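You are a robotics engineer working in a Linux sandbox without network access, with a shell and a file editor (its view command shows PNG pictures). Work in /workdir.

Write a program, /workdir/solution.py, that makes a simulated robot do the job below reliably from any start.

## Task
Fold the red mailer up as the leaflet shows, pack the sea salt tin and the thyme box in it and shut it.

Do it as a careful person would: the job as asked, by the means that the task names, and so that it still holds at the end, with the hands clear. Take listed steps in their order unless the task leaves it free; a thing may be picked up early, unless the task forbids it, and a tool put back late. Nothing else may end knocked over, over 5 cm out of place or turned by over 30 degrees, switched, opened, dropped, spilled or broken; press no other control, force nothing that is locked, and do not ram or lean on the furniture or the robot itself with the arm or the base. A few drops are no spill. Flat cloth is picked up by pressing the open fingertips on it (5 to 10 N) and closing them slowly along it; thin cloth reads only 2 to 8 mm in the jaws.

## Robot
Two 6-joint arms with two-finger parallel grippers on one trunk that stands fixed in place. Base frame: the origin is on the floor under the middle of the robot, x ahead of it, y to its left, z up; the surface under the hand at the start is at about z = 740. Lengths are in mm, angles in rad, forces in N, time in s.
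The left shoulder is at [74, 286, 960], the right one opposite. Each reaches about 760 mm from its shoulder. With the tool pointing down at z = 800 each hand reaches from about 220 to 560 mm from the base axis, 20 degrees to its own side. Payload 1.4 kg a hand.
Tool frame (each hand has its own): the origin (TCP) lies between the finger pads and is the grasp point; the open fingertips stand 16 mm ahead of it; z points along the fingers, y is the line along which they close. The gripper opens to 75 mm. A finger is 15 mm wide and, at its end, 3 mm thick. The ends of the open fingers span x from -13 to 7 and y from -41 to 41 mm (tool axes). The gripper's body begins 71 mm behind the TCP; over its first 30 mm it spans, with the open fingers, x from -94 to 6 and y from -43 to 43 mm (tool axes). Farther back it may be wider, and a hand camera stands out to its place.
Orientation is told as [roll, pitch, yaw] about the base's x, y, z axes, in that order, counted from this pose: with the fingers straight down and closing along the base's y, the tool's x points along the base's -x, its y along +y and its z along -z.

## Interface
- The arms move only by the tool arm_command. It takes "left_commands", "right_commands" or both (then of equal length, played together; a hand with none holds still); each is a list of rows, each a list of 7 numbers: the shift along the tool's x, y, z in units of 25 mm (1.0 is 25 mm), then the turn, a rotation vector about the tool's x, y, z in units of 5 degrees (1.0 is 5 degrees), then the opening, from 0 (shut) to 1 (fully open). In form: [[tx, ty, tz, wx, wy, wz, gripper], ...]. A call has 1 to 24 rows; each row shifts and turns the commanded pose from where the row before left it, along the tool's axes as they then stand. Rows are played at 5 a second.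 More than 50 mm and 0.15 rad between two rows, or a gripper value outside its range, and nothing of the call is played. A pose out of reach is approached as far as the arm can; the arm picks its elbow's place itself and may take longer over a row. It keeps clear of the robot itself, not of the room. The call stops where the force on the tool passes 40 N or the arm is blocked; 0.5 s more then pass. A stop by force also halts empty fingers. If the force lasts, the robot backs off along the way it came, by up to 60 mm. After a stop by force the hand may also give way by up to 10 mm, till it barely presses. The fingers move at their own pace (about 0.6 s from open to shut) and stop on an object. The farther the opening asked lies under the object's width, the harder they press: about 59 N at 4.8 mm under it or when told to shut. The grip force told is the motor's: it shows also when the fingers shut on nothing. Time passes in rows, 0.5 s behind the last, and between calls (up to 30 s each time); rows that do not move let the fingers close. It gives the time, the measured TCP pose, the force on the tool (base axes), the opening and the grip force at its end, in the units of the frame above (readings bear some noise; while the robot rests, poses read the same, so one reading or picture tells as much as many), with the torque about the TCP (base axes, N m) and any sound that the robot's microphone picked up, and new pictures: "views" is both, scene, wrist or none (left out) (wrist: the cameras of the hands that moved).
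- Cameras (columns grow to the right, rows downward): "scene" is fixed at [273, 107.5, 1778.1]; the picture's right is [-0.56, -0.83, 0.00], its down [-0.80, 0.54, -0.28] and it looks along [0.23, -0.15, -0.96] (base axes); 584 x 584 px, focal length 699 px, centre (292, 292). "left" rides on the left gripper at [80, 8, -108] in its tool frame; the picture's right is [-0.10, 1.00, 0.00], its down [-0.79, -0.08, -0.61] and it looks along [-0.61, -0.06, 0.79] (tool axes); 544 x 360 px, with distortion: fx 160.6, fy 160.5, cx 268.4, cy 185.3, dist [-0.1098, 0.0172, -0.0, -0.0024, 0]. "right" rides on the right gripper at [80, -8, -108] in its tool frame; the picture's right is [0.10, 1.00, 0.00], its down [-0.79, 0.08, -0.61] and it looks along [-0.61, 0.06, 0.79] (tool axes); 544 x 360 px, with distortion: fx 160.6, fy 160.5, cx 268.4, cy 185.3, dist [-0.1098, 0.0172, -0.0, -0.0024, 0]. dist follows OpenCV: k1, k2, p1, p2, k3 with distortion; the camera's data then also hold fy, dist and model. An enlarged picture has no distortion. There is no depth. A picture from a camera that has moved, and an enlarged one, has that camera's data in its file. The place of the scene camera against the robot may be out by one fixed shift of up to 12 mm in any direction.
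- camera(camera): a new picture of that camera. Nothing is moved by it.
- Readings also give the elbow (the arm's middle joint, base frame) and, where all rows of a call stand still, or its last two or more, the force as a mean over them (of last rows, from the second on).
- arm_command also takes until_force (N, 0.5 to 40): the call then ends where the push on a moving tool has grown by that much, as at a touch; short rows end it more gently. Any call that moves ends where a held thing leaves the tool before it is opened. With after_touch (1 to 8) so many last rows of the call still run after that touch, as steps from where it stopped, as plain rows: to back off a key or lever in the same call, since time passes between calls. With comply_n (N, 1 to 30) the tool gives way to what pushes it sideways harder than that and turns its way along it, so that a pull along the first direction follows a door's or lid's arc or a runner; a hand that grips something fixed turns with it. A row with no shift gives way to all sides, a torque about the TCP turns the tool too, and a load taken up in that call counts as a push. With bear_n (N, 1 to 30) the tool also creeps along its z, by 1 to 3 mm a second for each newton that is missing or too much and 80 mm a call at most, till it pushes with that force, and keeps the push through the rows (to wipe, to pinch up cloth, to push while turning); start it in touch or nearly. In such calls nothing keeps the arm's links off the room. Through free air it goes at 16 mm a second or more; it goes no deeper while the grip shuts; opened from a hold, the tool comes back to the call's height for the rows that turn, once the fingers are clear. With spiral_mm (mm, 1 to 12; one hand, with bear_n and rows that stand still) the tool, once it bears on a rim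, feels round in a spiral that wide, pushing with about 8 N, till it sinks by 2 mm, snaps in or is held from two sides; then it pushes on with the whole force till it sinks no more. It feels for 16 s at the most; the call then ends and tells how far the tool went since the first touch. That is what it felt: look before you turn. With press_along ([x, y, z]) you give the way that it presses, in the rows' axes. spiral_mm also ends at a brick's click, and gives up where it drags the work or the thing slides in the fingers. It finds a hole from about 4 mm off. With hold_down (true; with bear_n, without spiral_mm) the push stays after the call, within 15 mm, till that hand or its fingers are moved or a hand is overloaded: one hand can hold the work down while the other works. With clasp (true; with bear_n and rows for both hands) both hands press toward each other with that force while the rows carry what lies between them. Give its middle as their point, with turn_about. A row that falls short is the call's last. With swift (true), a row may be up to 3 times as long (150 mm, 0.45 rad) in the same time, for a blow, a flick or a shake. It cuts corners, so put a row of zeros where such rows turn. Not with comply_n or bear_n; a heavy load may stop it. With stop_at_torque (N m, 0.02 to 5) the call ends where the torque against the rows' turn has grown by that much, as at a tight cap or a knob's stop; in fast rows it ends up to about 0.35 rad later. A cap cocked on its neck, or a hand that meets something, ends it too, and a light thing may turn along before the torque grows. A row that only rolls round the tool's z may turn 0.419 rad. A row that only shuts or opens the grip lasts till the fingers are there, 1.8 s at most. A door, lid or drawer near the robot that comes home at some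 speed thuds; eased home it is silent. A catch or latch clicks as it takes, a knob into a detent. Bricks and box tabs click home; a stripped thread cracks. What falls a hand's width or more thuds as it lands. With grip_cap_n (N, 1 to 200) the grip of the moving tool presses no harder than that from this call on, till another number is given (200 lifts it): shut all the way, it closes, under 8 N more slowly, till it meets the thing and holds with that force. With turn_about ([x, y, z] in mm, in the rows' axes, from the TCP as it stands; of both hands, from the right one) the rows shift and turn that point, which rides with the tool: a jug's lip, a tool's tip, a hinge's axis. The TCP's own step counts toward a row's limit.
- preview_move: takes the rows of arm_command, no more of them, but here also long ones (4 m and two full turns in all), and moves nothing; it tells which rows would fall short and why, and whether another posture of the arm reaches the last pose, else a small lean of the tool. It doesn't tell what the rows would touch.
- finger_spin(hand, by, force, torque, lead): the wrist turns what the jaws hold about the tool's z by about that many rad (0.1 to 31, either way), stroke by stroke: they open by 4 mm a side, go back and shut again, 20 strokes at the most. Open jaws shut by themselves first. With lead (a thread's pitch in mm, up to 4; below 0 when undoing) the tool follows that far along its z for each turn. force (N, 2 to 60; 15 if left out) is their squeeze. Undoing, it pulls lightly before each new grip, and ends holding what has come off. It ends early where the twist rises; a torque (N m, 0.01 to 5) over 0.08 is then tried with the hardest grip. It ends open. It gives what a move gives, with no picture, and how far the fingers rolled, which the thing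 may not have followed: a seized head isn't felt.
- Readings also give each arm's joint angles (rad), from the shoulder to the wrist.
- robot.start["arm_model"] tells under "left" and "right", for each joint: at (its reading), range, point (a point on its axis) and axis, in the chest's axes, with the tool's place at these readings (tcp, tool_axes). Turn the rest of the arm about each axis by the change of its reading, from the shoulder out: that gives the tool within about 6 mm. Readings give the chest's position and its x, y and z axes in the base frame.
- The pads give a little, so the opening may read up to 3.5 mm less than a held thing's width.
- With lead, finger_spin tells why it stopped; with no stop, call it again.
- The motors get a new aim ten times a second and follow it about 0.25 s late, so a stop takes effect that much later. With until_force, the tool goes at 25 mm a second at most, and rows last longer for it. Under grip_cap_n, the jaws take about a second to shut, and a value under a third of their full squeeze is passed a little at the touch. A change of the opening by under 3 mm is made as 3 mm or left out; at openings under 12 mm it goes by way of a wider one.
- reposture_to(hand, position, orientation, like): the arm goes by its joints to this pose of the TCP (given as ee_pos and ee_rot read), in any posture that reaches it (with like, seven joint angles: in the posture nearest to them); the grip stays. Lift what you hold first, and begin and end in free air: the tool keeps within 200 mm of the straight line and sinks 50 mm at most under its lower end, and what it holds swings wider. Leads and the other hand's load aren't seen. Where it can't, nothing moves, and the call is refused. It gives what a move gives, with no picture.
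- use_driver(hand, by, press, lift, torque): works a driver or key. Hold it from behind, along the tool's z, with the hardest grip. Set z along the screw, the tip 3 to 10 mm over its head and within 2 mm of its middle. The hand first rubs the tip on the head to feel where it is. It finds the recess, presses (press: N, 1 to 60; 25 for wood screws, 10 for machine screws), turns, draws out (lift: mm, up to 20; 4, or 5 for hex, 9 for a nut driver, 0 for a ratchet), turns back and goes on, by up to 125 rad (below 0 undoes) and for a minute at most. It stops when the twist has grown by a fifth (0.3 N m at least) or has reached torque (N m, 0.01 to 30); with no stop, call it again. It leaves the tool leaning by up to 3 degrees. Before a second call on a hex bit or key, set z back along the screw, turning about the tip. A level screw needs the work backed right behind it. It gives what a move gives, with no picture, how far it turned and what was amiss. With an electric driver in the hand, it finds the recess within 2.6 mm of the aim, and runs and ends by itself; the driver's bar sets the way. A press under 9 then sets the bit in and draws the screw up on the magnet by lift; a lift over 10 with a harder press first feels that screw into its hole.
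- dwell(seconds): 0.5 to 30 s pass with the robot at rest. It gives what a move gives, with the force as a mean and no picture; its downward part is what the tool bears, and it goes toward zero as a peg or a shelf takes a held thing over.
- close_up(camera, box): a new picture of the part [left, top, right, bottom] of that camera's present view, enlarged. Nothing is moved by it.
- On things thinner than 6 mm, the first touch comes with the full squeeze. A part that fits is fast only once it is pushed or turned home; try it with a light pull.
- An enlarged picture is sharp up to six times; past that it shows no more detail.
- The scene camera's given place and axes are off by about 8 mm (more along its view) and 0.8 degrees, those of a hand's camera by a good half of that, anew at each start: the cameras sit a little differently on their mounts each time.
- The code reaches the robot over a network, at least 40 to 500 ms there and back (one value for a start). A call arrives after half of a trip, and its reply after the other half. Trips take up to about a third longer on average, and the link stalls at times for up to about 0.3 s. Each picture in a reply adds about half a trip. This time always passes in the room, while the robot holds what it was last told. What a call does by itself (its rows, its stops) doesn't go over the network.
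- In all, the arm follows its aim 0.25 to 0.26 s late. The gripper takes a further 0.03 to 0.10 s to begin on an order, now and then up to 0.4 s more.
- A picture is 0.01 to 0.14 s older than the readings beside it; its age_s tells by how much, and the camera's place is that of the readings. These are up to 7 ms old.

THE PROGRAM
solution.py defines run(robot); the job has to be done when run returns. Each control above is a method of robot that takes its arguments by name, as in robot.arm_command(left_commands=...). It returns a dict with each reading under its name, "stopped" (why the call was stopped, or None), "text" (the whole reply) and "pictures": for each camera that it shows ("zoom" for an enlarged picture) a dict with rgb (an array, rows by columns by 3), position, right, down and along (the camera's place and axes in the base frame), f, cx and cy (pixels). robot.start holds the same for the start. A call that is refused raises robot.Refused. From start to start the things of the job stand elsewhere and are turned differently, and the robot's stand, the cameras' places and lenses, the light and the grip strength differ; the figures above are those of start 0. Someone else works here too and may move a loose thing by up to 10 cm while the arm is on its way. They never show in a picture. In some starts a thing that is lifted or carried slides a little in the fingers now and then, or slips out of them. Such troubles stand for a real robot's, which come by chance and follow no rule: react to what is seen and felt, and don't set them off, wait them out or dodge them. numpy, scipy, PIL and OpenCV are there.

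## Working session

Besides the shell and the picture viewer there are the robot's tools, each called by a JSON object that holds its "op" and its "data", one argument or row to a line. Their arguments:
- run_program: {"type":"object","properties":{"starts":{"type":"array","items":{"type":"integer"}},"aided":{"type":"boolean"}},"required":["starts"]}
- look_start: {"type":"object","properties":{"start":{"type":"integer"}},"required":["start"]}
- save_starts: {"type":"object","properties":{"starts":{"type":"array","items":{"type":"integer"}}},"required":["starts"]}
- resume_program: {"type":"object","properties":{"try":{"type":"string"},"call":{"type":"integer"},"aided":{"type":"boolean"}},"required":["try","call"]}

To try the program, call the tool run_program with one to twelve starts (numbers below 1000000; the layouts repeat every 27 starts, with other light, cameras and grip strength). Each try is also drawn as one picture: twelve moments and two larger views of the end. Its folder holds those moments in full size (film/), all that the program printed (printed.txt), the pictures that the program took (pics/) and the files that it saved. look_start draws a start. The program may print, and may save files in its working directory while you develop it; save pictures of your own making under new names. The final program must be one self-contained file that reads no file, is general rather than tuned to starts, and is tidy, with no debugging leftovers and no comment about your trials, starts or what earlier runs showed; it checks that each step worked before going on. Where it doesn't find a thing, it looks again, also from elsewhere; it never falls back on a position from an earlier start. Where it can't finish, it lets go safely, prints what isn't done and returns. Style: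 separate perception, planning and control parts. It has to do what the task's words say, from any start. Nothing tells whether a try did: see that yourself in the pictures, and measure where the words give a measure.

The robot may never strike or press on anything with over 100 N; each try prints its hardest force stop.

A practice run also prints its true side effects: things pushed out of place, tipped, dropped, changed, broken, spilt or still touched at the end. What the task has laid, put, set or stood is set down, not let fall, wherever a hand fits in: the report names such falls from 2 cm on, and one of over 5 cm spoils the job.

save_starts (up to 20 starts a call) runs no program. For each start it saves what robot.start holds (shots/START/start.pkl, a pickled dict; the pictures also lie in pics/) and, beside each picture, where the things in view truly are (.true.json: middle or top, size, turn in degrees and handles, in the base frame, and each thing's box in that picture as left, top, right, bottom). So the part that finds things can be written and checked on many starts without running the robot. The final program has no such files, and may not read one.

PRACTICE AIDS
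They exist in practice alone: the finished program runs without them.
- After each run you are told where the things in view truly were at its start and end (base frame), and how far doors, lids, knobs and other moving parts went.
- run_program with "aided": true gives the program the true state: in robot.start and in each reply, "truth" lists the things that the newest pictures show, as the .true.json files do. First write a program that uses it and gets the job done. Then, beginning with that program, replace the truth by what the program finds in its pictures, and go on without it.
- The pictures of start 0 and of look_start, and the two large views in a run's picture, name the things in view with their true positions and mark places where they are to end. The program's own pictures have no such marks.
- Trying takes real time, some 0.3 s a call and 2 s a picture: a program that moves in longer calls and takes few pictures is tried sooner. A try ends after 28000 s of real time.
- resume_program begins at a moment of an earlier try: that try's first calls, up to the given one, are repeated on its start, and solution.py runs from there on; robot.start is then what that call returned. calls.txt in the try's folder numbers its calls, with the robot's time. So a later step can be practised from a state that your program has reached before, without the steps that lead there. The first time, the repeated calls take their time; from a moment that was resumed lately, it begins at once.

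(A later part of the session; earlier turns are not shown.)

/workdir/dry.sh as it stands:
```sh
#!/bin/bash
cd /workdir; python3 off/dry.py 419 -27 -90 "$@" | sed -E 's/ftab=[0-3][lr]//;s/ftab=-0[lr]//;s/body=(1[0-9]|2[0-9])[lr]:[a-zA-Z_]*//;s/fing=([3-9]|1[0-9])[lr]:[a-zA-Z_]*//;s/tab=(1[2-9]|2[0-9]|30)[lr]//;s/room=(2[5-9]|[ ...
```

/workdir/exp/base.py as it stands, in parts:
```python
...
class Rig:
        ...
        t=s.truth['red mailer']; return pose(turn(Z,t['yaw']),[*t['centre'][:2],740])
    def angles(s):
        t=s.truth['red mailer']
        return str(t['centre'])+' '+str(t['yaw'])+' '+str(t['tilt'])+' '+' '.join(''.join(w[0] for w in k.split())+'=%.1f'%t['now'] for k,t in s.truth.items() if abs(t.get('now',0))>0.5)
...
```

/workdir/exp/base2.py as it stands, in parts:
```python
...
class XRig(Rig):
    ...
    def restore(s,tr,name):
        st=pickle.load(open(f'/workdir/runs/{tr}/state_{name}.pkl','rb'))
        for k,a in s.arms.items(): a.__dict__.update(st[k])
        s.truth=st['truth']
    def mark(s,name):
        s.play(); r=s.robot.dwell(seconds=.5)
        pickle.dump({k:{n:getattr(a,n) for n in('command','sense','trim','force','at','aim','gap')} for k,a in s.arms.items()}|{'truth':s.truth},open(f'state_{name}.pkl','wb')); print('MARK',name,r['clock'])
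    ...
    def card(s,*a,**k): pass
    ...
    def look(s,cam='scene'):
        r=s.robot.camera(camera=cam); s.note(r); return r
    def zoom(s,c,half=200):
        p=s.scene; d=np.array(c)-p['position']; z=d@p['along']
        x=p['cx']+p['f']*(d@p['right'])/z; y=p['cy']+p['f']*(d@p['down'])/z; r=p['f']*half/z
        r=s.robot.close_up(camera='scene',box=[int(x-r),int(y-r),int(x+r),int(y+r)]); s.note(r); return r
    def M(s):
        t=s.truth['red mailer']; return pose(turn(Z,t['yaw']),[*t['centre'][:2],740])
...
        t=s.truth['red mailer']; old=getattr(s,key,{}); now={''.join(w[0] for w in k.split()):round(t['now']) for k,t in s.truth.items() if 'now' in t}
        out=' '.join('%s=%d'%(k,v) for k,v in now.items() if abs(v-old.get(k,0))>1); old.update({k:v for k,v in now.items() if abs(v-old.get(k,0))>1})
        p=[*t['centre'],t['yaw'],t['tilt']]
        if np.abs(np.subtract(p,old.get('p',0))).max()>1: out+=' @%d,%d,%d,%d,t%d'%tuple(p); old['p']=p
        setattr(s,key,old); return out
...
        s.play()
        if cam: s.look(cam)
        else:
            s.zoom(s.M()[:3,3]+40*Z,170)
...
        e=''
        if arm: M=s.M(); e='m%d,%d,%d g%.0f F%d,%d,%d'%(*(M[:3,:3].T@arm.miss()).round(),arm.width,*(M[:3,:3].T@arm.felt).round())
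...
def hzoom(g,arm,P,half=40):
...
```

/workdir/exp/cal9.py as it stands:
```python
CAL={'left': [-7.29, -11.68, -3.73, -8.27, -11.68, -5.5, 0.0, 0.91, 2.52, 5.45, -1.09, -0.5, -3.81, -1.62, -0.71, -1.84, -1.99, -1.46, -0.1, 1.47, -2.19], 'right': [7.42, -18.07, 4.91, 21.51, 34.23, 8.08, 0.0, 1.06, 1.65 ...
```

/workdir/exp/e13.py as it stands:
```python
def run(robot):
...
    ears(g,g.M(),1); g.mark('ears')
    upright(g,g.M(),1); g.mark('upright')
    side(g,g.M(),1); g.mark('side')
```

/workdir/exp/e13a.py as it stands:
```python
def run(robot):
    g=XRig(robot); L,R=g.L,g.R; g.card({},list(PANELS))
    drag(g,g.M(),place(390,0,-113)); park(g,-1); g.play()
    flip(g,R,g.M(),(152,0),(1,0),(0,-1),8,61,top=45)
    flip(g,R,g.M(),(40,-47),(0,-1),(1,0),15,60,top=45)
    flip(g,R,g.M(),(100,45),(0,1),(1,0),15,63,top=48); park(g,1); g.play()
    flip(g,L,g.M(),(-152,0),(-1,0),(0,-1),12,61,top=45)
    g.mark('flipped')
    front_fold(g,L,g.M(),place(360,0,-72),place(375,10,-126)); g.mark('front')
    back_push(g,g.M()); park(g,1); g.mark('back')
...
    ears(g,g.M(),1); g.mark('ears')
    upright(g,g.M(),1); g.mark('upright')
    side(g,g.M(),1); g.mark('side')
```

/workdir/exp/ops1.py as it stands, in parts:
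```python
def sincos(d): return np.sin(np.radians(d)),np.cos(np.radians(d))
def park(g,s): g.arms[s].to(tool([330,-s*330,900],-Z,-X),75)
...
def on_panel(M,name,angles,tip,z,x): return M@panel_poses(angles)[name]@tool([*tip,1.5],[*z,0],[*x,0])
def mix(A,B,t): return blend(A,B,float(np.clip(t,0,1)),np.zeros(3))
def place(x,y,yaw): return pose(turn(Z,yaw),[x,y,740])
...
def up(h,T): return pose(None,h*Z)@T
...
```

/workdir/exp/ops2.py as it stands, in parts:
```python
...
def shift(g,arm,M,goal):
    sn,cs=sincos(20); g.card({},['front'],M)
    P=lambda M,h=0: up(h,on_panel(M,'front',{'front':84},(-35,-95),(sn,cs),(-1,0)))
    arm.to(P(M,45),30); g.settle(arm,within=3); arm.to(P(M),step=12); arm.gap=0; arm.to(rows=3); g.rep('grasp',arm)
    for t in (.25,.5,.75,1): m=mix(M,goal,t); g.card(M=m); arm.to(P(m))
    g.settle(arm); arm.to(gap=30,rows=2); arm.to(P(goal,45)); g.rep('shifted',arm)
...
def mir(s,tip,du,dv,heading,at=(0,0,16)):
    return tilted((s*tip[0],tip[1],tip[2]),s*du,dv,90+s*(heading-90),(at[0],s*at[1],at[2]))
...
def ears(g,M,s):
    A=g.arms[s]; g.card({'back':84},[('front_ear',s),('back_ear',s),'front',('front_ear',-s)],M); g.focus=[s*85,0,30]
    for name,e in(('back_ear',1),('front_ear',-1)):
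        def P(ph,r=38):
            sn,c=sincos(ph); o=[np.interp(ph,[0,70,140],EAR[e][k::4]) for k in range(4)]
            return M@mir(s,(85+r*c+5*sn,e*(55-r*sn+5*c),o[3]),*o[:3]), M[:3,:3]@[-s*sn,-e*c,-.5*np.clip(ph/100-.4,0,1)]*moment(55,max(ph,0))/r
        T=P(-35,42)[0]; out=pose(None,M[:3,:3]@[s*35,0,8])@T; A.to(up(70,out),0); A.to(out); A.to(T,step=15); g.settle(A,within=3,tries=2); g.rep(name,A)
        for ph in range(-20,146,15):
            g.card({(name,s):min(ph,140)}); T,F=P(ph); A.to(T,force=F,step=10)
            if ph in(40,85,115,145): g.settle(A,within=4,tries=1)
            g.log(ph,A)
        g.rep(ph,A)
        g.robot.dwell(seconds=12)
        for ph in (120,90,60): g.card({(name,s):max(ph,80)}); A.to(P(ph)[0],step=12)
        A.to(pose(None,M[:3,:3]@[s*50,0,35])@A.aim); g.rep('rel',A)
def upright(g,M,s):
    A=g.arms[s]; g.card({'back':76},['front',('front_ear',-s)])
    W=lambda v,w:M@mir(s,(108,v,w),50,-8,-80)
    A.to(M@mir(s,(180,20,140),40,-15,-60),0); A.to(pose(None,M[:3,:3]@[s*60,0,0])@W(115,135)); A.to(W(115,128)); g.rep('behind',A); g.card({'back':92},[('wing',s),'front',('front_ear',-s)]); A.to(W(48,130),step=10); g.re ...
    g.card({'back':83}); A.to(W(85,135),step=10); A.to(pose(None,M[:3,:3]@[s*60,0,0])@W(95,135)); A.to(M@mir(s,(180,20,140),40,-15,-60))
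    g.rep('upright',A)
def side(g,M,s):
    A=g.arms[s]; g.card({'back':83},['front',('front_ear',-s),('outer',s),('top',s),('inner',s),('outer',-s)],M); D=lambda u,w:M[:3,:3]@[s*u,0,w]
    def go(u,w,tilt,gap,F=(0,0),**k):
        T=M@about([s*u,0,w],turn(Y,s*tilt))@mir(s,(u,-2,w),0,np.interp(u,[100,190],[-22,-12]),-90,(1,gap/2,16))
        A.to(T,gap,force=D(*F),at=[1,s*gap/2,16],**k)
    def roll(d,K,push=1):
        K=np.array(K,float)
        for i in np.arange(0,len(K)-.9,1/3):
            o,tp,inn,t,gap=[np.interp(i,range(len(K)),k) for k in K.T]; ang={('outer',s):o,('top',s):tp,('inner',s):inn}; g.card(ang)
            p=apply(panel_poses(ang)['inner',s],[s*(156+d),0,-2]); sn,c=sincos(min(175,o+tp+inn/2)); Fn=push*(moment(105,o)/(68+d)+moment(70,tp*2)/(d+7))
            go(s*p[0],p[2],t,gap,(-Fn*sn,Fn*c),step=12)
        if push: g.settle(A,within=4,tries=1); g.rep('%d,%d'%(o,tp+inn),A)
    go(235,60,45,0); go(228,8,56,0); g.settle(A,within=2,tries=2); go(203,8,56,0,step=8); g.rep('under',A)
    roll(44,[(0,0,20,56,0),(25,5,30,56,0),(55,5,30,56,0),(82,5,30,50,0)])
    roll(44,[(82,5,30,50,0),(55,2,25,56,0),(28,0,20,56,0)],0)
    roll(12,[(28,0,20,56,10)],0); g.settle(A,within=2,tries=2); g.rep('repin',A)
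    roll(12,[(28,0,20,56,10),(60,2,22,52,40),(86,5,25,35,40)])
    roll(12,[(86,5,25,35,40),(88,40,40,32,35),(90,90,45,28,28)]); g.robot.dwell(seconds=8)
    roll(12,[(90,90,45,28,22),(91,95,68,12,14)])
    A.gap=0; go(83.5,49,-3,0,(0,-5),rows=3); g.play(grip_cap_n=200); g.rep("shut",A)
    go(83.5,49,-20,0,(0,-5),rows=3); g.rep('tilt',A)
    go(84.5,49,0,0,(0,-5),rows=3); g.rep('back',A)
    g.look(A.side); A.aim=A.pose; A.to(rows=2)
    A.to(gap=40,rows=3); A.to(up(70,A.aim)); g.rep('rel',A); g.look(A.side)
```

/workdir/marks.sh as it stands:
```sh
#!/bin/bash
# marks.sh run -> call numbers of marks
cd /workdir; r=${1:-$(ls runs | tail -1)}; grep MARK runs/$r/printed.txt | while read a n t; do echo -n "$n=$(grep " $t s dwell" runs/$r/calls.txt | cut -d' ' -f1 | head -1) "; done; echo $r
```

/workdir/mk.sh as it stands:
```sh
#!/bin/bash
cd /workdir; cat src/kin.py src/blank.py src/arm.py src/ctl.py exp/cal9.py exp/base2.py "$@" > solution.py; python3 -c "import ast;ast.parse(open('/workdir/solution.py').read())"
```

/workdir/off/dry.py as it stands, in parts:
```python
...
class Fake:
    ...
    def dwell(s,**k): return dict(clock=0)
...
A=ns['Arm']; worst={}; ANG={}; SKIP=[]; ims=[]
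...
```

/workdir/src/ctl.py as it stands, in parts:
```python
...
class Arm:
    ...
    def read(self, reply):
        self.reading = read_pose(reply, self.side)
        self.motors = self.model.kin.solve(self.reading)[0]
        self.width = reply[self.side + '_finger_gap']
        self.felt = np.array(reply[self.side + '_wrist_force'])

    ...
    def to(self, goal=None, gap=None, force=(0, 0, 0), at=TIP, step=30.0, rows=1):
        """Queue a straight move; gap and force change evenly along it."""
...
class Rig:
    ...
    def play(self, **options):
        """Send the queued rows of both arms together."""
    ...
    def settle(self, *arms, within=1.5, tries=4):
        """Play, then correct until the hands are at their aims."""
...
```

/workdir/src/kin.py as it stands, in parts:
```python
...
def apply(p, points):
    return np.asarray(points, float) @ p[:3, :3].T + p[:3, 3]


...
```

{"op": "run_program", "data": {
  "starts": [9],
  "aided": true
}}

```text
start 9: the program ran to its end; ended at 325 s after 173 calls; force stops 0; side effects: kit box is still touched; picture: runs/046_start9/film.png
truly, at the start (base frame, mm): red mailer middle [419.0, -27.0, 741.0], turned -90.0 degrees; sea salt tin middle [388.0, 271.0, 749.0], turned 149.0 degrees; red mailer inside top [423.0, -27.0, 743.0], turned -90.0 degrees; thyme box middle [570.0, -241.0, 749.0], turned -82.0 degrees; grooved side middle [339.0, -555.0, 764.0], turned 90.0 degrees; red mailer left front ear middle [337.0, 81.0, 741.0], turned to -0.0 degrees (shut 90.0, open 0.0); grooved side middle [410.0, -555.0, 764.0], turned -90.0 degrees; red mailer left inner wall middle [419.0, 159.0, 741.0], turned to 0.0 degrees (shut 90.0, open 0.0); red mailer left wall top middle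 [419.0, 126.0, 741.0], turned to 0.0 degrees (shut 90.0, open 0.0); red mailer left outer wall middle [419.0, 92.0, 741.0], turned to -0.0 degrees (shut 90.0, open 0.0); red mailer front wall middle [336.0, -27.0, 741.0], turned to 0.0 degrees (shut 90.0, open 0.0); red mailer left back ear middle [501.0, 81.0, 741.0], turned to 0.0 degrees (shut 90.0, open 0.0); carved tile middle [499.0, -540.0, 748.0], turned -96.0 degrees; carved tile middle [499.0, -620.0, 748.0], turned -86.0 degrees; red mailer back wall middle [502.0, -27.0, 741.0], turned to -0.0 degrees (shut 90.0, open 0.0); red mailer right inner wall middle [419.0, -213.0, 741.0], turned to 0.0 degrees (shut 90.0, open 0.0)
truly, at the end (base frame, mm): red mailer middle [409.0, 13.0, 741.0], turned -85.0 degrees; sea salt tin middle [388.0, 271.0, 749.0], turned 149.0 degrees; red mailer inside top [413.0, 14.0, 743.0], turned -85.0 degrees; thyme box middle [573.0, -242.0, 749.0], turned -85.0 degrees; red mailer left front ear middle [332.0, 114.0, 767.0], turned to -14.6 degrees (shut 90.0, open 0.0); red mailer left outer wall middle [398.0, 132.0, 742.0], turned to 0.8 degrees (shut 90.0, open 0.0); red mailer left wall top middle [395.0, 165.0, 742.0], turned to 0.6 degrees (shut 90.0, open 0.0); red mailer right inner wall middle [419.0, -87.0, 810.0], turned to 65.1 degrees (shut 90.0, open 0.0); red mailer right lid wing middle [498.0, -78.0, 850.0], turned to 7.4 degrees (shut 90.0, open 0.0); red mailer front wall middle [347.0, 7.0, 770.0], turned to 71.0 degrees (shut 90.0, open 0.0); red mailer left back ear middle [461.0, 127.0, 769.0], turned to -3.8 degrees (shut 90.0, open 0.0); red mailer left inner wall middle [392.0, 197.0, 753.0], turned to 18.7 degrees (shut 90.0, open 0.0); red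 mailer right wall top middle [421.0, -113.0, 792.0], turned to 34.5 degrees (shut 90.0, open 0.0); red mailer right front ear middle [377.0, -82.0, 776.0], turned to 71.9 degrees (shut 90.0, open 0.0); red mailer right back ear middle [457.0, -74.0, 776.0], turned to 74.0 degrees (shut 90.0, open 0.0); red mailer lid middle [491.0, 21.0, 849.0], turned to 1.0 degrees (shut 90.0, open 0.0)
truly, parts that move: red mailer left front ear turns from 90 (shut) to 0 (open) degrees: -0 at the start, -31.3 to -0 on the way, -14.6 at the end; red mailer left inner wall turns from 90 (shut) to 0 (open) degrees: 0 at the start, 0 to 50 on the way, 18.7 at the end; red mailer left wall top turns from 90 (shut) to 0 (open) degrees: 0 at the start, -0.3 to 0.6 on the way, 0.6 at the end; red mailer left outer wall turns from 90 (shut) to 0 (open) degrees: -0 at the start, -0.1 to 2.6 on the way, 0.8 at the end; red mailer front wall turns from 90 (shut) to 0 (open) degrees: 0 at the start, 0 to 149.3 on the way, 71 at the end; red mailer left back ear turns from 90 (shut) to 0 (open) degrees: 0 at the start, -16.1 to 0.5 on the way, -3.8 at the end; red mailer back wall turns from 90 (shut) to 0 (open) degrees: -0 at the start, -0 to 142.2 on the way, 82.9 at the end; red mailer right inner wall turns from 90 (shut) to 0 (open) degrees: 0 at the start, 0 to 116 on the way, 65.1 at the end
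drag m-12,6,-2 g0 F7,-12,9  @386,-2,741,-114,t0
dragged m-2,4,2 g0 F1,-1,-5 
flip m-1,-2,-3 g55 F7,-3,24 riw=46 @386,-4,742,-114,t0
rel m-1,1,2 g73 F-7,2,-2 riw=20
flip m0,-3,-2 g57 F1,-3,22 fw=47
rel m-1,-3,3 g72 F-9,3,-1 fw=21
flip m-2,-2,-6 g51 F-3,5,18 bw=11
rel m-4,7,5 g75 F6,-6,1  @383,3,752,-114,t11
flip m5,5,-3 g58 F-3,-1,23 liw=49 @383,5,742,-114,t0
rel m-5,-1,3 g73 F0,0,-5 liw=21
MARK flipped 85.5
fork m-2,-1,1 g31 F-4,-3,5 
grasp m4,9,10 g2 F3,-2,-4 fw=45 bw=13 @392,-10,744,-115,t3
160 m9,11,13 g3 F0,-6,9 lfe=-9 fw=143 rfe=-9 @371,-9,745,-72,t3
back m5,6,7 g2 F3,4,14 lfe=-15 fw=83 rfe=-15 @376,-3,742,-126,t0
rel m-16,2,-3 g30 F1,0,-2 fw=80 @361,22,753,-124,t12
MARK front 125.9
ready m0,2,0 g0 F1,-5,3  @360,22,741,-124,t0
in m2,-2,0 g0 F1,2,3 
38 m1,-1,3 g0 F0,-1,-6 low=3 bw=38 rlw=10 l=5 @361,22,745,-124,t2
68 m-1,-1,2 g0 F6,-4,4 liw=19 low=0 bw=72 rlw=1 l=1 @361,22,741,-124,t0
98 m2,-4,3 g0 F-8,10,-3 bw=102
128 m1,-5,-1 g0 F-9,8,-1 bw=132
148 m0,1,5 g0 F-3,8,9 lbe=-12 bw=141 rbe=-12 l=-2 llw=-10
more m0,1,5 g0 F-3,8,9 lbe=-16 rbe=-16
rel m2,1,4 g0 F-2,6,-4 lbe=-4 rbe=-4 l=0 llw=-1 @357,25,741,-124,t0
MARK back 171.3
grasp m-1,3,0 g3 F-1,2,4 fw=83 bw=82 @359,23,741,-125,t0
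shifted m3,5,11 g30 F-1,1,-3  @401,-1,741,-90,t0
MARK shifted 186.0
back_ear m-2,-1,1 g0 F-1,-11,3 
145 m-1,-1,3 g0 F5,-7,3 bw=80 rbe=126 rlw=5 @407,5,741,-87,t0
rel m0,2,4 g0 F0,-2,-6 rbe=73
front_ear m2,-2,-1 g0 F4,-4,4 
145 m30,0,-1 g0 F24,-5,17 fw=93 rfe=82 @412,11,741,-83,t0
rel m1,2,2 g0 F-3,0,-5 fw=86 rfe=53 @412,16,741,-83,t0
MARK ears 259.2
behind m0,-4,-1 g0 F2,17,0 
back m1,0,2 g0 F1,11,-1 bw=92 rlw=8
before m1,-5,0 g0 F-2,0,3 bw=83 @410,15,742,-84,t0
front m1,-5,-1 g0 F2,-8,1 fw=92
upright m-1,3,6 g0 F2,1,-4 fw=89
MARK upright 278.8
under m1,-1,1 g0 F6,6,-4 
82,35 m-2,-2,1 g0 F2,-1,-4 fw=68 riw=42 row=72 rwt=11 rbe=84 rfe=82 @409,13,741,-85,t0
repin m0,2,0 g10 F-2,-6,4 fw=71 riw=22 row=33 rwt=1 rbe=73 rfe=58
86,30 m-2,-3,3 g40 F0,-9,2 fw=68 riw=25 row=87 rwt=4 rbe=88 rfe=88
90,135 m-3,1,4 g28 F3,-6,10 riw=58 row=94 rwt=59 rbe=107 rfe=106
91,163 m0,2,5 g15 F5,-6,10 riw=94 row=91 rwt=52 rbe=96 rfe=95
shut m-2,2,7 g12 F6,-6,9 riw=107 rwt=49 rbe=93 rfe=93
tilt m-2,2,9 g13 F6,-6,14 riw=112 rwt=43
back m-1,2,11 g10 F-3,4,8 riw=116 rwt=38 rbe=89 rfe=89
rel m-2,4,4 g40 F0,-1,-4 fw=71 riw=65 rwt=34 rbe=74 rfe=72
MARK side 324.6
```

```bash
cd /workdir
./marks.sh
python3 - <<'E'
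s=open('exp/base2.py').read()
s=s.replace("    def rep(s,t,arm=None,cam=None):","    def log(s,*a): s.rep(*a,quiet=True)\n    def rep(s,t,arm=None,cam=None,quiet=False):")
s=s.replace("        print(t,e,s.angles())","        print(t,e,s.angles('logged'),file=open('log.txt','a'))\n        if not quiet: print(t,e,s.angles('said'))")
s=s.replace("def angles(s):","def angles(s,key):").replace("getattr(s,'said',{})","getattr(s,key,{})").replace("s.said=old","setattr(s,key,old)")
s=s.replace("else: s.zoom(s.M()[:3,3]+40*Z,170)","else:\n            s.zoom(s.M()[:3,3]+40*Z,170)\n            if getattr(s,'focus',None) is not None: s.zoom(apply(s.M(),s.focus),45)")
open('exp/base2.py','w').write(s)
s=open('exp/ops2.py').read()
s=s.replace("if ph in(40,85,115,145): g.settle(A,within=4,tries=1)\n","if ph in(40,85,115,145): g.settle(A,within=4,tries=1)\n            g.log(ph,A)\n")
s=s.replace("def mir(",'''def steady(g,s,M,goal):
    arm=g.arms[s]; sn,cs=sincos(35); g.card({},['front',('front_ear',s)],M)
    P=lambda M,th,h=0: up(h,on_panel(M,'front',{'front':th},(s*52,-90),(-s*sn,cs),(s,0)))
    arm.to(P(M,84,55),34); g.settle(arm,within=3); arm.to(P(M,84),step=12); arm.gap=0; arm.to(rows=3); g.play(grip_cap_n=200); g.rep('grasp',arm)
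    for t in (.25,.5,.75,1): m=mix(M,goal,t); g.card({'front':89},M=m); arm.to(P(m,89))
    g.settle(arm); arm.to(force=-18*Z,rows=4); g.rep('steady',arm)
def mir(''')
s=s.replace("g.card({'front':82,'back':82},[('front_ear',s),('back_ear',s),('outer',-s)],M)","g.card({'back':84},[('front_ear',s),('back_ear',s),'front',('front_ear',-s)],M); g.focus=[s*85,0,30]")
a=s.index("    W=lambda v,w:M@mir(s,(62,v,w)"); b=s.index("def side(")
s=s[:a]+"    g.rep('upright',A)\n"+s[b:]
s=s.replace("g.card({'back':76,'front':76},[])","g.card({'back':76},['front',('front_ear',-s)])").replace("[('wing',s)]); A.to(W(48","[('wing',s),'front',('front_ear',-s)]); A.to(W(48").replace("g.card({'back':82,'front':82},[('outer',s),","g.card({'back':83},['front',('front_ear',-s),('outer',s),")
open('exp/ops2.py','w').write(s)
s=open('exp/e13a.py').read(); a=s.index("    shift(")
tail='''    steady(g,-1,g.M(),place(400,0,-90)); g.mark('steady')
    ears(g,g.M(),1); g.mark('ears')
    upright(g,g.M(),1); g.mark('upright')
    side(g,g.M(),1); g.mark('side')
'''
open('exp/e13a.py','w').write(s[:a]+tail)
open('exp/e13.py','w').write("def run(robot):\n    g=XRig(robot); L,R=g.L,g.R; g.restore('046_start9','back')\n"+tail)
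E
./mk.sh exp/ops1.py exp/ops2.py exp/e13a.py; ./dry.sh steady shut| tail -n +13;  ./mk.sh exp/ops1.py exp/ops2.py exp/e13.py
```

```text
flipped=48 front=68 back=92 shifted=100 ears=131 upright=143 side=173 046_start9
rel    body=1r:wingR 
grasp room=24l6
130  arms=48
145  arms=40
145  arms=40
90,135  fing=-0r:front_earR
91,163  fing=0r:front_earR
tilt   arms=11
```

View /workdir/pics/m.png

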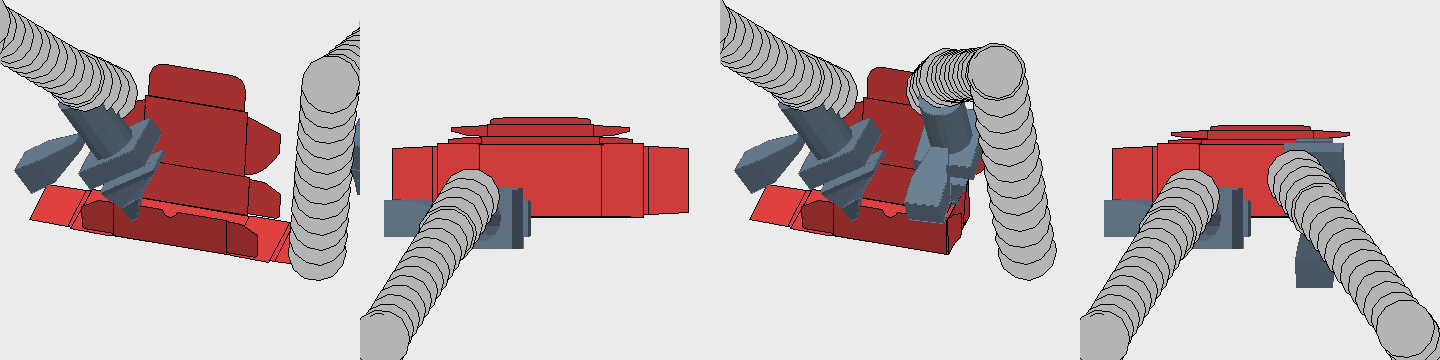

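```bash
cd /workdir; sed -i 's/arm=g.arms\[s\]; sn,cs=sincos(35)/arm=g.arms[s]; sn,cs=sincos(44)/; s/(s\*52,-90)/(s*56,-90)/' exp/ops2.py
python3 - <<'E'
s=open('/workdir/exp/ops2.py').read()
s=s.replace("""    go(83.5,49,-20,0,(0,-5),rows=3); g.rep('tilt',A)
    go(84.5,49,0,0,(0,-5),rows=3); g.rep('back',A)
""","""    go(72,49,0,24,rows=2); go(72,18,0,24,step=6); g.rep('deep',A)
    A.gap=0; go(85,16,0,0,(0,-5),rows=3); g.rep('shut',A)
""")
open('/workdir/exp/ops2.py','w').write(s)
E
./mk.sh exp/ops1.py exp/ops2.py exp/e13a.py; ./dry.sh | tail -n +13;  ./mk.sh exp/ops1.py exp/ops2.py exp/e13.py
```

```text
rel    body=1r:wingR 
grasp room=9l6
90,135  fing=-0r:front_earR
91,163  fing=0r:front_earR
deep  fing=1r:back_earR
shut  fing=-1r:front_earR
rel  fing=-1r:front_earR
```

{"op": "resume_program", "data": {
  "try": "046_start9",
  "call": 92,
  "aided": true
}}

```text
start 9: the program ran to its end; ended at 337 s after 159 calls; force stops 0; side effects: kit box front is still touched; picture: runs/047_start9/film.png
truly, at the start (base frame, mm): red mailer middle [419.0, -27.0, 741.0], turned -90.0 degrees; sea salt tin middle [388.0, 271.0, 749.0], turned 149.0 degrees; red mailer inside top [423.0, -27.0, 743.0], turned -90.0 degrees; thyme box middle [570.0, -241.0, 749.0], turned -82.0 degrees; grooved side middle [339.0, -555.0, 764.0], turned 90.0 degrees; red mailer left front ear middle [337.0, 81.0, 741.0], turned to -0.0 degrees (shut 90.0, open 0.0); grooved side middle [410.0, -555.0, 764.0], turned -90.0 degrees; red mailer left inner wall middle [419.0, 159.0, 741.0], turned to 0.0 degrees (shut 90.0, open 0.0); red mailer left wall top middle [419.0, 126.0, 741.0], turned to 0.0 degrees (shut 90.0, open 0.0); red mailer left outer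 wall middle [419.0, 92.0, 741.0], turned to -0.0 degrees (shut 90.0, open 0.0); red mailer front wall middle [336.0, -27.0, 741.0], turned to 0.0 degrees (shut 90.0, open 0.0); red mailer left back ear middle [501.0, 81.0, 741.0], turned to 0.0 degrees (shut 90.0, open 0.0); carved tile middle [499.0, -540.0, 748.0], turned -96.0 degrees; carved tile middle [499.0, -620.0, 748.0], turned -86.0 degrees; red mailer back wall middle [502.0, -27.0, 741.0], turned to -0.0 degrees (shut 90.0, open 0.0); red mailer right inner wall middle [419.0, -213.0, 741.0], turned to 0.0 degrees (shut 90.0, open 0.0)
truly, at the end (base frame, mm): red mailer middle [399.0, -2.0, 742.0], turned -90.0 degrees; sea salt tin middle [388.0, 271.0, 749.0], turned 149.0 degrees; red mailer inside top [403.0, -2.0, 743.0], turned -90.0 degrees; thyme box middle [573.0, -242.0, 749.0], turned -85.0 degrees; red mailer left front ear middle [340.0, 106.0, 770.0], turned to -14.9 degrees (shut 90.0, open 0.0); red mailer right inner wall middle [399.0, -98.0, 808.0], turned to 48.3 degrees (shut 90.0, open 0.0); red mailer front wall middle [346.0, -1.0, 772.0], turned to 88.6 degrees (shut 90.0, open 0.0); red mailer right lid wing middle [464.0, -101.0, 853.0], turned to -0.3 degrees (shut 90.0, open 0.0); red mailer right wall top middle [398.0, -127.0, 793.0], turned to 55.4 degrees (shut 90.0, open 0.0); red mailer left outer wall middle [399.0, 117.0, 742.0], turned to 0.4 degrees (shut 90.0, open 0.0); red mailer right front ear middle [368.0, -87.0, 771.0], turned to 89.1 degrees (shut 90.0, open 0.0); red mailer right back ear middle [432.0, -88.0, 773.0], turned to 86.4 degrees (shut 90.0, open 0.0); red mailer right outer wall middle [399.0, -109.0, 766.0], turned to 51.7 degrees (shut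 90.0, open 0.0); red mailer lid middle [465.0, -2.0, 853.0], turned to -0.1 degrees (shut 90.0, open 0.0); red mailer left wall top middle [399.0, 151.0, 742.0], turned to -0.3 degrees (shut 90.0, open 0.0); red mailer left back ear middle [457.0, 106.0, 770.0], turned to -3.8 degrees (shut 90.0, open 0.0)
truly, parts that move: red mailer left front ear turns from 90 (shut) to 0 (open) degrees: -0 at the start, -31.3 to -0 on the way, -14.9 at the end; red mailer left inner wall turns from 90 (shut) to 0 (open) degrees: 0 at the start, 0 to 50 on the way, 18.7 at the end; red mailer left wall top turns from 90 (shut) to 0 (open) degrees: 0 at the start, -0.3 to 0.4 on the way, -0.3 at the end; red mailer left outer wall turns from 90 (shut) to 0 (open) degrees: -0 at the start, -0.1 to 2.6 on the way, 0.4 at the end; red mailer front wall turns from 90 (shut) to 0 (open) degrees: 0 at the start, 0 to 149.3 on the way, 88.6 at the end; red mailer left back ear turns from 90 (shut) to 0 (open) degrees: 0 at the start, -16.1 to 0.5 on the way, -3.8 at the end; red mailer back wall turns from 90 (shut) to 0 (open) degrees: -0 at the start, -0 to 142.2 on the way, 84.4 at the end; red mailer right inner wall turns from 90 (shut) to 0 (open) degrees: 0 at the start, 0 to 92 on the way, 48.3 at the end
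grasp m0,0,0 g3 F-1,1,6 lfe=-15 liw=19 fw=83 lbe=-4 bw=82 riw=20 rbe=-4 rfe=-15 @356,25,742,-124,t0
steady m0,3,2 g3 F0,0,21 fw=88 bw=80 @400,-2,742,-90,t0
MARK steady 188.8
back_ear m0,-1,0 g17 F2,2,3 
145 m-1,0,3 g0 F5,-5,4 bw=74 rbe=144
rel m3,4,0 g0 F-2,-2,-4 rbe=86
front_ear m0,-1,0 g0 F1,-6,4 
145 m2,-4,0 g0 F4,-5,4 rfe=149
rel m2,5,3 g0 F-2,-1,-5 rfe=89
MARK ears 276.0
behind m0,-5,1 g0 F1,12,-2 
back m3,1,2 g0 F3,9,-1 bw=93 rlw=4 l=3
upright m-3,-3,1 g0 F1,7,1 bw=84 rlw=2 l=1
MARK upright 288.8
under m2,1,2 g0 F6,6,-6 
82,35 m-1,0,3 g0 F3,-7,2 riw=35 row=77 rwt=8
repin m0,6,0 g10 F0,-2,3 riw=22 row=38 rwt=1
86,30 m-3,-1,5 g40 F1,-8,2 riw=24 row=87 rwt=3 rbe=89
90,135 m0,1,2 g28 F3,-5,6 riw=41 row=90 rwt=83
91,163 m1,1,0 g14 F4,-5,4 riw=66 rwt=95
shut m-2,0,2 g13 F9,-5,5 riw=68
deep m-7,4,8 g24 F-1,0,7 riw=64 rlw=0
shut m-7,5,10 g17 F-1,3,13 riw=92 rwt=77
rel m-4,5,5 g40 F-1,-1,-4 riw=48 row=52 rwt=55 rbe=86
MARK side 337.4
```

```bash
cd /workdir
./marks.sh
python3 - <<'E'
s=open('/workdir/exp/ops2.py').read()
a=s.index("    roll(12,[(90,90,45,28,22)"); b=s.index("    g.look(A.side); A.aim=A.pose")
s=s[:a]+'''    go(58,46,0,48,(0,-2),rows=5); go(56,10,0,48,(1,-2),step=6); g.settle(A,within=3,tries=2); g.rep('deep',A)
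    for gap in (36,28,22,16): go(90-gap,10,0,gap,rows=2); g.rep(gap,A)
    A.gap=0; go(85,10,0,0,rows=3); g.rep('shut',A)
'''+s[b:]
s=s.replace("(90,90,45,28,28)])","(90,95,50,25,30)])")
open('/workdir/exp/ops2.py','w').write(s)
open('/workdir/exp/e13.py','w').write("def run(robot):\n    g=XRig(robot); L,R=g.L,g.R; g.restore('047_start9','upright')\n    g.focus=[85,0,30]; side(g,g.M(),1); g.mark('side')\n")
E
./mk.sh exp/ops1.py exp/ops2.py exp/e13.py
```

```text
steady=104 ears=200 upright=210 side=251 047_start9
```

{"op": "resume_program", "data": {
  "try": "047_start9",
  "call": 210,
  "aided": true
}}

```text
start 9: the program ran to its end; ended at 342 s after 48 calls; force stops 0; side effects: kit box front is still touched; picture: runs/048_start9/film.png
truly, at the start (base frame, mm): red mailer middle [419.0, -27.0, 741.0], turned -90.0 degrees; sea salt tin middle [388.0, 271.0, 749.0], turned 149.0 degrees; red mailer inside top [423.0, -27.0, 743.0], turned -90.0 degrees; thyme box middle [570.0, -241.0, 749.0], turned -82.0 degrees; grooved side middle [339.0, -555.0, 764.0], turned 90.0 degrees; red mailer left front ear middle [337.0, 81.0, 741.0], turned to -0.0 degrees (shut 90.0, open 0.0); grooved side middle [410.0, -555.0, 764.0], turned -90.0 degrees; red mailer left inner wall middle [419.0, 159.0, 741.0], turned to 0.0 degrees (shut 90.0, open 0.0); red mailer left wall top middle [419.0, 126.0, 741.0], turned to 0.0 degrees (shut 90.0, open 0.0); red mailer left outer wall middle [419.0, 92.0, 741.0], turned to -0.0 degrees (shut 90.0, open 0.0); red mailer front wall middle [336.0, -27.0, 741.0], turned to 0.0 degrees (shut 90.0, open 0.0); red mailer left back ear middle [501.0, 81.0, 741.0], turned to 0.0 degrees (shut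 90.0, open 0.0); carved tile middle [499.0, -540.0, 748.0], turned -96.0 degrees; carved tile middle [499.0, -620.0, 748.0], turned -86.0 degrees; red mailer back wall middle [502.0, -27.0, 741.0], turned to -0.0 degrees (shut 90.0, open 0.0); red mailer right inner wall middle [419.0, -213.0, 741.0], turned to 0.0 degrees (shut 90.0, open 0.0)
truly, at the end (base frame, mm): red mailer middle [399.0, -2.0, 742.0], turned -90.0 degrees; sea salt tin middle [388.0, 271.0, 749.0], turned 149.0 degrees; red mailer inside top [403.0, -2.0, 743.0], turned -90.0 degrees; thyme box middle [573.0, -242.0, 749.0], turned -85.0 degrees; red mailer right wall top middle [399.0, -87.0, 803.0], turned to 78.6 degrees (shut 90.0, open 0.0); red mailer left front ear middle [340.0, 106.0, 770.0], turned to -14.9 degrees (shut 90.0, open 0.0); red mailer right inner wall middle [399.0, -83.0, 774.0], turned to 100.6 degrees (shut 90.0, open 0.0); red mailer right outer wall middle [399.0, -90.0, 772.0], turned to 89.6 degrees (shut 90.0, open 0.0); red mailer front wall middle [346.0, -2.0, 772.0], turned to 88.4 degrees (shut 90.0, open 0.0); red mailer right front ear middle [369.0, -87.0, 771.0], turned to 89.5 degrees (shut 90.0, open 0.0); red mailer right lid wing middle [461.0, -101.0, 853.0], turned to 1.5 degrees (shut 90.0, open 0.0); red mailer right back ear middle [431.0, -87.0, 773.0], turned to 89.4 degrees (shut 90.0, open 0.0); red mailer left outer wall middle [399.0, 117.0, 742.0], turned to 0.4 degrees (shut 90.0, open 0.0); red mailer lid middle [462.0, -2.0, 853.0], turned to 1.2 degrees (shut 90.0, open 0.0); red mailer left wall top middle [399.0, 151.0, 742.0], turned to -0.3 degrees (shut 90.0, open 0.0); red mailer left back ear middle [456.0, 106.0, 770.0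], turned to -3.8 degrees (shut 90.0, open 0.0)
truly, parts that move: red mailer left front ear turns from 90 (shut) to 0 (open) degrees: -0 at the start, -14.9 to -0 on the way, -14.9 at the end; red mailer left inner wall turns from 90 (shut) to 0 (open) degrees: 0 at the start, 0 to 18.7 on the way, 18.7 at the end; red mailer left wall top turns from 90 (shut) to 0 (open) degrees: 0 at the start, -0.3 to 0 on the way, -0.3 at the end; red mailer left outer wall turns from 90 (shut) to 0 (open) degrees: -0 at the start, -0 to 0.4 on the way, 0.4 at the end; red mailer front wall turns from 90 (shut) to 0 (open) degrees: 0 at the start, 0 to 88.9 on the way, 88.4 at the end; red mailer left back ear turns from 90 (shut) to 0 (open) degrees: 0 at the start, -3.9 to 0 on the way, -3.8 at the end; red mailer back wall turns from 90 (shut) to 0 (open) degrees: -0 at the start, -0 to 92.6 on the way, 84 at the end; red mailer right inner wall turns from 90 (shut) to 0 (open) degrees: 0 at the start, 0 to 108.5 on the way, 100.6 at the end
under m1,0,1 g0 F4,6,-5 lfe=-15 liw=19 fw=88 lbe=-4 bw=84 riw=20 rbe=86 rfe=89 rlw=2 @399,-2,742,-90,t0
82,35 m-1,-1,2 g0 F2,-6,3 riw=34 row=78 rwt=7
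repin m0,1,-1 g10 F1,0,2 riw=22 row=39 rwt=1
86,30 m-2,-1,4 g40 F0,-8,2 riw=24 row=86 rwt=3 rbe=89
90,145 m-2,0,3 g31 F4,-7,7 riw=39 row=90 rwt=87
deep m2,-1,0 g48 F0,1,4 riw=66 rwt=94
36 m1,-2,1 g34 F4,-4,2 riw=63
28 m-1,-2,0 g27 F-5,3,-3 riw=69
22 m-2,-2,0 g23 F-6,5,0 riw=79 rwt=86
16 m-3,-2,1 g19 F-6,6,0 riw=96 rwt=75
shut m-2,-2,1 g11 F-6,5,0 riw=106
rel m-3,5,2 g40 F-1,-1,-4 riw=101 rwt=78
MARK side 341.5
```

```bash
cd /workdir
./marks.sh
python3 - <<'E'
s=open('/workdir/exp/ops2.py').read()
s+='''def seat(g,M,s):
    A=g.arms[s]; T=M@mir(s,(83,0,65),8,-10,-20,(1,0,16))
    A.to(up(25,T),0); A.to(up(7,T),step=8); g.settle(A,within=2); A.to(T,step=3)
    for F in(8,16,24): A.to(force=-F*Z,rows=3); g.rep('seat%d'%F,A)
    A.to(rows=3); A.to(up(30,T),step=10); g.rep('seated',A)
def let_go(g,arm): arm.to(rows=3); arm.to(gap=30,rows=2); arm.to(up(60,arm.aim),step=15); g.rep('free',arm)
'''
s=s.replace("g.rep(gap,A)","g.log(gap,A)")
open('/workdir/exp/ops2.py','w').write(s)
tail='''    seat(g,g.M(),1); park(g,1); let_go(g,L); park(g,-1); g.mark('right')
    steady(g,1,g.M(),place(400,0,-90))
    ears(g,g.M(),-1); upright(g,g.M(),-1); g.mark('upright2')
    side(g,g.M(),-1); seat(g,g.M(),-1); park(g,-1); let_go(g,R); park(g,1); g.mark('tray')
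'''
open('/workdir/exp/e13a.py','a').write(tail)
open('/workdir/exp/e13.py','w').write("def run(robot):\n    g=XRig(robot); L,R=g.L,g.R; g.restore('048_start9','side')\n    g.focus=[85,0,30]\n"+tail)
E
./mk.sh exp/ops1.py exp/ops2.py exp/e13a.py; ./dry.sh | tail -n +18; ./mk.sh exp/ops1.py exp/ops2.py exp/e13.py
```

```text
side=258 048_start9
16  fing=-1r:front_earR
shut  fing=-1r:back_earR
rel  fing=-1r:back_earR
seat8 body=6r:tuck  arms=30
seat16  arms=30
seat24  arms=30
seated  arms=30
grasp fing=-1r:innerR
steady fing=-1r:innerR
back_ear fing=-1r:innerR
-20  fing=-1r:innerR
-5 fing=-1r:innerR
10 fing=-1r:innerR
25  fing=-1r:innerR
40  fing=-1r:innerR
55  fing=-1r:innerR
70   fing=-1r:innerR
85   fing=-1r:innerR
100   fing=-1r:innerR
115   fing=-1r:innerR
130   fing=-1r:innerR
145   fing=-1r:innerR
145   fing=-1r:innerR
rel   fing=-1r:innerR
front_ear  fing=-1r:innerR
-20 fing=-1r:innerR
-5 fing=-1r:innerR
10 fing=-1r:innerR
25 fing=-1r:innerR
40 fing=-1r:innerR
55  fing=-1r:innerR
70  fing=-1r:innerR
85  fing=-1r:innerR
100 fing=-1r:innerR
115 fing=-1r:innerR
130  fing=-1r:innerR 
145  fing=-1r:innerR 
145  fing=-1r:innerR 
rel  fing=-1r:innerR
behind fing=-1r:innerR
back fing=-1r:innerR
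upright fing=-1r:innerR
under  fing=-1r:innerR
82,35  fing=-1r:innerR
repin fing=-1r:innerR
86,30 fing=-1r:innerR
90,145  fing=-1r:innerR
deep  fing=-1r:innerR
36  fing=-1l:front_earL 
28  fing=-1l:front_earL 
22  fing=-1l:front_earL
16  fing=-1l:front_earL
shut  fing=-1l:back_earL
rel  fing=-1l:back_earL
seat8 body=6l:tuck fing=-1r:innerR arms=30
seat16  fing=-1r:innerR arms=30
seat24  fing=-1r:innerR arms=30
seated  fing=-1r:innerR arms=30
free fing=-1r:innerR
```

```bash
cd /workdir; sed -i 's/(s\*56,-90)/(s*48,-96)/; s/(83,0,65),8,-10,-20/(83,0,65),14,-20,-50/' exp/ops2.py; ./mk.sh exp/ops1.py exp/ops2.py exp/e13a.py; ./dry.sh | tail -n +13 | grep -v "_ear[LR] *$"; ./mk.sh exp/ops1.py exp/ops2.py exp/e13.py
```

```text
rel    body=1r:wingR 
grasp room=12l6
```

{"op": "resume_program", "data": {
  "try": "048_start9",
  "call": 258,
  "aided": true
}}

```text
start 9: the program crashed; ended at 519 s after 169 calls; force stops 0; side effects: kit box front is still touched; kit box left inner is still touched; picture: runs/049_start9/film.png
truly, at the start (base frame, mm): red mailer middle [419.0, -27.0, 741.0], turned -90.0 degrees; sea salt tin middle [388.0, 271.0, 749.0], turned 149.0 degrees; red mailer inside top [423.0, -27.0, 743.0], turned -90.0 degrees; thyme box middle [570.0, -241.0, 749.0], turned -82.0 degrees; grooved side middle [339.0, -555.0, 764.0], turned 90.0 degrees; red mailer left front ear middle [337.0, 81.0, 741.0], turned to -0.0 degrees (shut 90.0, open 0.0); grooved side middle [410.0, -555.0, 764.0], turned -90.0 degrees; red mailer left inner wall middle [419.0, 159.0, 741.0], turned to 0.0 degrees (shut 90.0, open 0.0); red mailer left wall top middle [419.0, 126.0, 741.0], turned to 0.0 degrees (shut 90.0, open 0.0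); red mailer left outer wall middle [419.0, 92.0, 741.0], turned to -0.0 degrees (shut 90.0, open 0.0); red mailer front wall middle [336.0, -27.0, 741.0], turned to 0.0 degrees (shut 90.0, open 0.0); red mailer left back ear middle [501.0, 81.0, 741.0], turned to 0.0 degrees (shut 90.0, open 0.0); carved tile middle [499.0, -540.0, 748.0], turned -96.0 degrees; carved tile middle [499.0, -620.0, 748.0], turned -86.0 degrees; red mailer back wall middle [502.0, -27.0, 741.0], turned to -0.0 degrees (shut 90.0, open 0.0); red mailer right inner wall middle [419.0, -213.0, 741.0], turned to 0.0 degrees (shut 90.0, open 0.0)
truly, at the end (base frame, mm): red mailer middle [403.0, -4.0, 742.0], turned -93.0 degrees; red mailer inside top [407.0, -4.0, 743.0], turned -93.0 degrees; thyme box middle [573.0, -242.0, 749.0], turned -85.0 degrees; red mailer left front ear middle [378.0, 83.0, 771.0], turned to 89.4 degrees (shut 90.0, open 0.0); red mailer left inner wall middle [407.0, 72.0, 775.0], turned to 90.1 degrees (shut 90.0, open 0.0); red mailer left outer wall middle [408.0, 85.0, 772.0], turned to 89.0 degrees (shut 90.0, open 0.0); red mailer left wall top middle [408.0, 82.0, 803.0], turned to 77.8 degrees (shut 90.0, open 0.0); red mailer right front ear middle [369.0, -87.0, 771.0], turned to 89.5 degrees (shut 90.0, open 0.0); red mailer left back ear middle [438.0, 80.0, 771.0], turned to 89.4 degrees (shut 90.0, open 0.0); red mailer right wall top middle [399.0, -89.0, 803.0], turned to 80.5 degrees (shut 90.0, open 0.0); red mailer right inner wall middle [399.0, -85.0, 774.0], turned to 98.7 degrees (shut 90.0, open 0.0); red mailer right outer wall middle [399.0, -92.0, 772.0], turned to 89.6 degrees (shut 90.0, open 0.0); red mailer front wall middle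 [351.0, -1.0, 772.0], turned to 90.2 degrees (shut 90.0, open 0.0); red mailer right back ear middle [429.0, -90.0, 771.0], turned to 89.5 degrees (shut 90.0, open 0.0); red mailer back wall middle [456.0, -6.0, 772.0], turned to 88.5 degrees (shut 90.0, open 0.0); red mailer left lid wing middle [465.0, 93.0, 853.0], turned to -1.4 degrees (shut 90.0, open 0.0)
truly, parts that move: red mailer left front ear turns from 90 (shut) to 0 (open) degrees: -0 at the start, -14.9 to 147.8 on the way, 89.4 at the end; red mailer left inner wall turns from 90 (shut) to 0 (open) degrees: 0 at the start, 0 to 90.2 on the way, 90.1 at the end; red mailer left wall top turns from 90 (shut) to 0 (open) degrees: 0 at the start, -0.3 to 97.9 on the way, 77.8 at the end; red mailer left outer wall turns from 90 (shut) to 0 (open) degrees: -0 at the start, -0 to 90 on the way, 89 at the end; red mailer front wall turns from 90 (shut) to 0 (open) degrees: 0 at the start, 0 to 90.4 on the way, 90.2 at the end; red mailer left back ear turns from 90 (shut) to 0 (open) degrees: 0 at the start, -3.8 to 147.3 on the way, 89.4 at the end; red mailer back wall turns from 90 (shut) to 0 (open) degrees: -0 at the start, -0 to 90.2 on the way, 88.5 at the end; red mailer right inner wall turns from 90 (shut) to 0 (open) degrees: 0 at the start, 0 to 108.5 on the way, 98.7 at the end
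seat8 m0,2,1 g0 F-3,1,11 lfe=-15 liw=19 fw=88 lbe=-4 bw=86 riw=99 row=90 rwt=80 rbe=89 rfe=89 rlw=2 @399,-2,741,-90,t0
seat16 m-1,3,3 g0 F-2,0,17 
seat24 m0,0,-1 g0 F-2,0,26 
seated m2,1,-1 g0 F0,-1,-5 
free m1,0,2 g30 F-1,0,-5 bw=88
MARK right 363.2
grasp m1,1,0 g3 F-2,1,4  @399,-1,746,-90,t5
steady m0,1,1 g3 F0,-2,18  @399,1,742,-90,t0
back_ear m0,-3,0 g0 F-1,-1,4 
145 m-1,-1,0 g0 F-6,-5,2 lbe=146
rel m-1,4,0 g0 F1,-1,-4 lbe=88
front_ear m-1,-2,0 g0 F-5,-3,2 
145 m-5,-4,-2 g0 F-6,-6,4 lfe=148
rel m0,4,0 g0 F2,-1,-5 lfe=88
behind m1,-4,1 g0 F-1,12,-2 fw=90
back m-2,4,1 g0 F-2,10,-1 bw=90 l=3 llw=4
upright m-1,-4,0 g0 F-1,7,1 l=1 llw=1
MARK upright2 476.0
under m-3,5,5 g0 F-6,5,-2 liw=22
82,35 m1,0,3 g0 F-3,-8,2 liw=39 lwt=8 low=75
repin m-1,0,-2 g10 F-1,-6,4 liw=23 lwt=1 low=37
86,30 m2,-1,4 g40 F0,-6,1 liw=25 lwt=3 low=87
90,145 m-1,2,4 g30 F-6,-7,8 liw=42 lwt=79 llw=-1
deep m-1,-1,0 g48 F1,1,4 liw=63 lwt=98 low=89 bw=88 @404,-5,742,-94,t0
  >> ['stopped in row 2 (left hand): the held thing left the tool; the commanded pose is now the measured one']
tip [397.  77. 752.] cam [259.  82. 818.] F [-0.6  0.  -0.4] M [0.05, -0.03, 0.04] q [0.62 0.6  1.93 0.28 1.77 0.57]
Traceback (most recent call last):
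  File "solution.py", line 635, in run
    side(g,g.M(),-1); seat(g,g.M(),-1); park(g,-1); let_go(g,R); park(g,1); g.mark('tray')
    ~~~~^^^^^^^^^^^^
  File "solution.py", line 619, in side
    for gap in (36,28,22,16): go(90-gap,10,0,gap,rows=2); g.log(gap,A)
                                                          ~~~~~^^^^^^^
  File "solution.py", line 440, in log
    def log(s,*a): s.rep(*a,quiet=True)
                   ~~~~~^^^^^^^^^^^^^^^
  File "solution.py", line 442, in rep
    s.play()
    ~~~~~~^^
  File "solution.py", line 377, in play
    raise Blocked(reply['stopped'] or 'a pose was out of reach')
<run_path>.Blocked: stopped in row 2 (left hand): the held thing left the tool; the commanded pose is now the measured one
```

```bash
cd /workdir
./marks.sh
python3 - <<'E'
s=open('/workdir/exp/ops2.py').read()
s=s.replace("mir(s,(u,-2,w),0,np.interp(u,[100,190],[-22,-12])","mir(s,(u,np.interp(u,[100,190],[-12,-2]),w),0,np.interp(u,[100,190],[-25,-12])")
s=s.replace("""    for gap in (36,28,22,16): go(90-gap,10,0,gap,rows=2); g.log(gap,A)
    A.gap=0; go(85,10,0,0,rows=3); g.rep('shut',A)
""","""    for gap in (30,0,0):
        try: go(85-gap/2-gap/6,10,0,gap,rows=3); g.rep(gap,A)
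        except Blocked: A.gap=gap
""")
s=s.replace("(83,0,65),14,-20,-50,(1,0,16)","(81.5,-5,65),0,-25,-90,(4,0,16)")
open('/workdir/exp/ops2.py','w').write(s)
open('/workdir/exp/e13.py','w').write("""def run(robot):
    g=XRig(robot); L,R=g.L,g.R; g.restore('049_start9','upright2')
    g.focus=[-85,0,30]
    side(g,g.M(),-1); seat(g,g.M(),-1); g.look('left'); park(g,-1); let_go(g,R); g.focus=[85,0,30]; seat(g,g.M(),1); g.look('right'); park(g,1); g.rep('end'); g.mark('tray')
    print(set(l.split(':')[0] for l in g.heard.split('\\n')), robot.dwell(seconds=.5).keys())
""")
E
./mk.sh exp/ops1.py exp/ops2.py exp/e13.py
```

```text
right=278 upright2=394 049_start9
```

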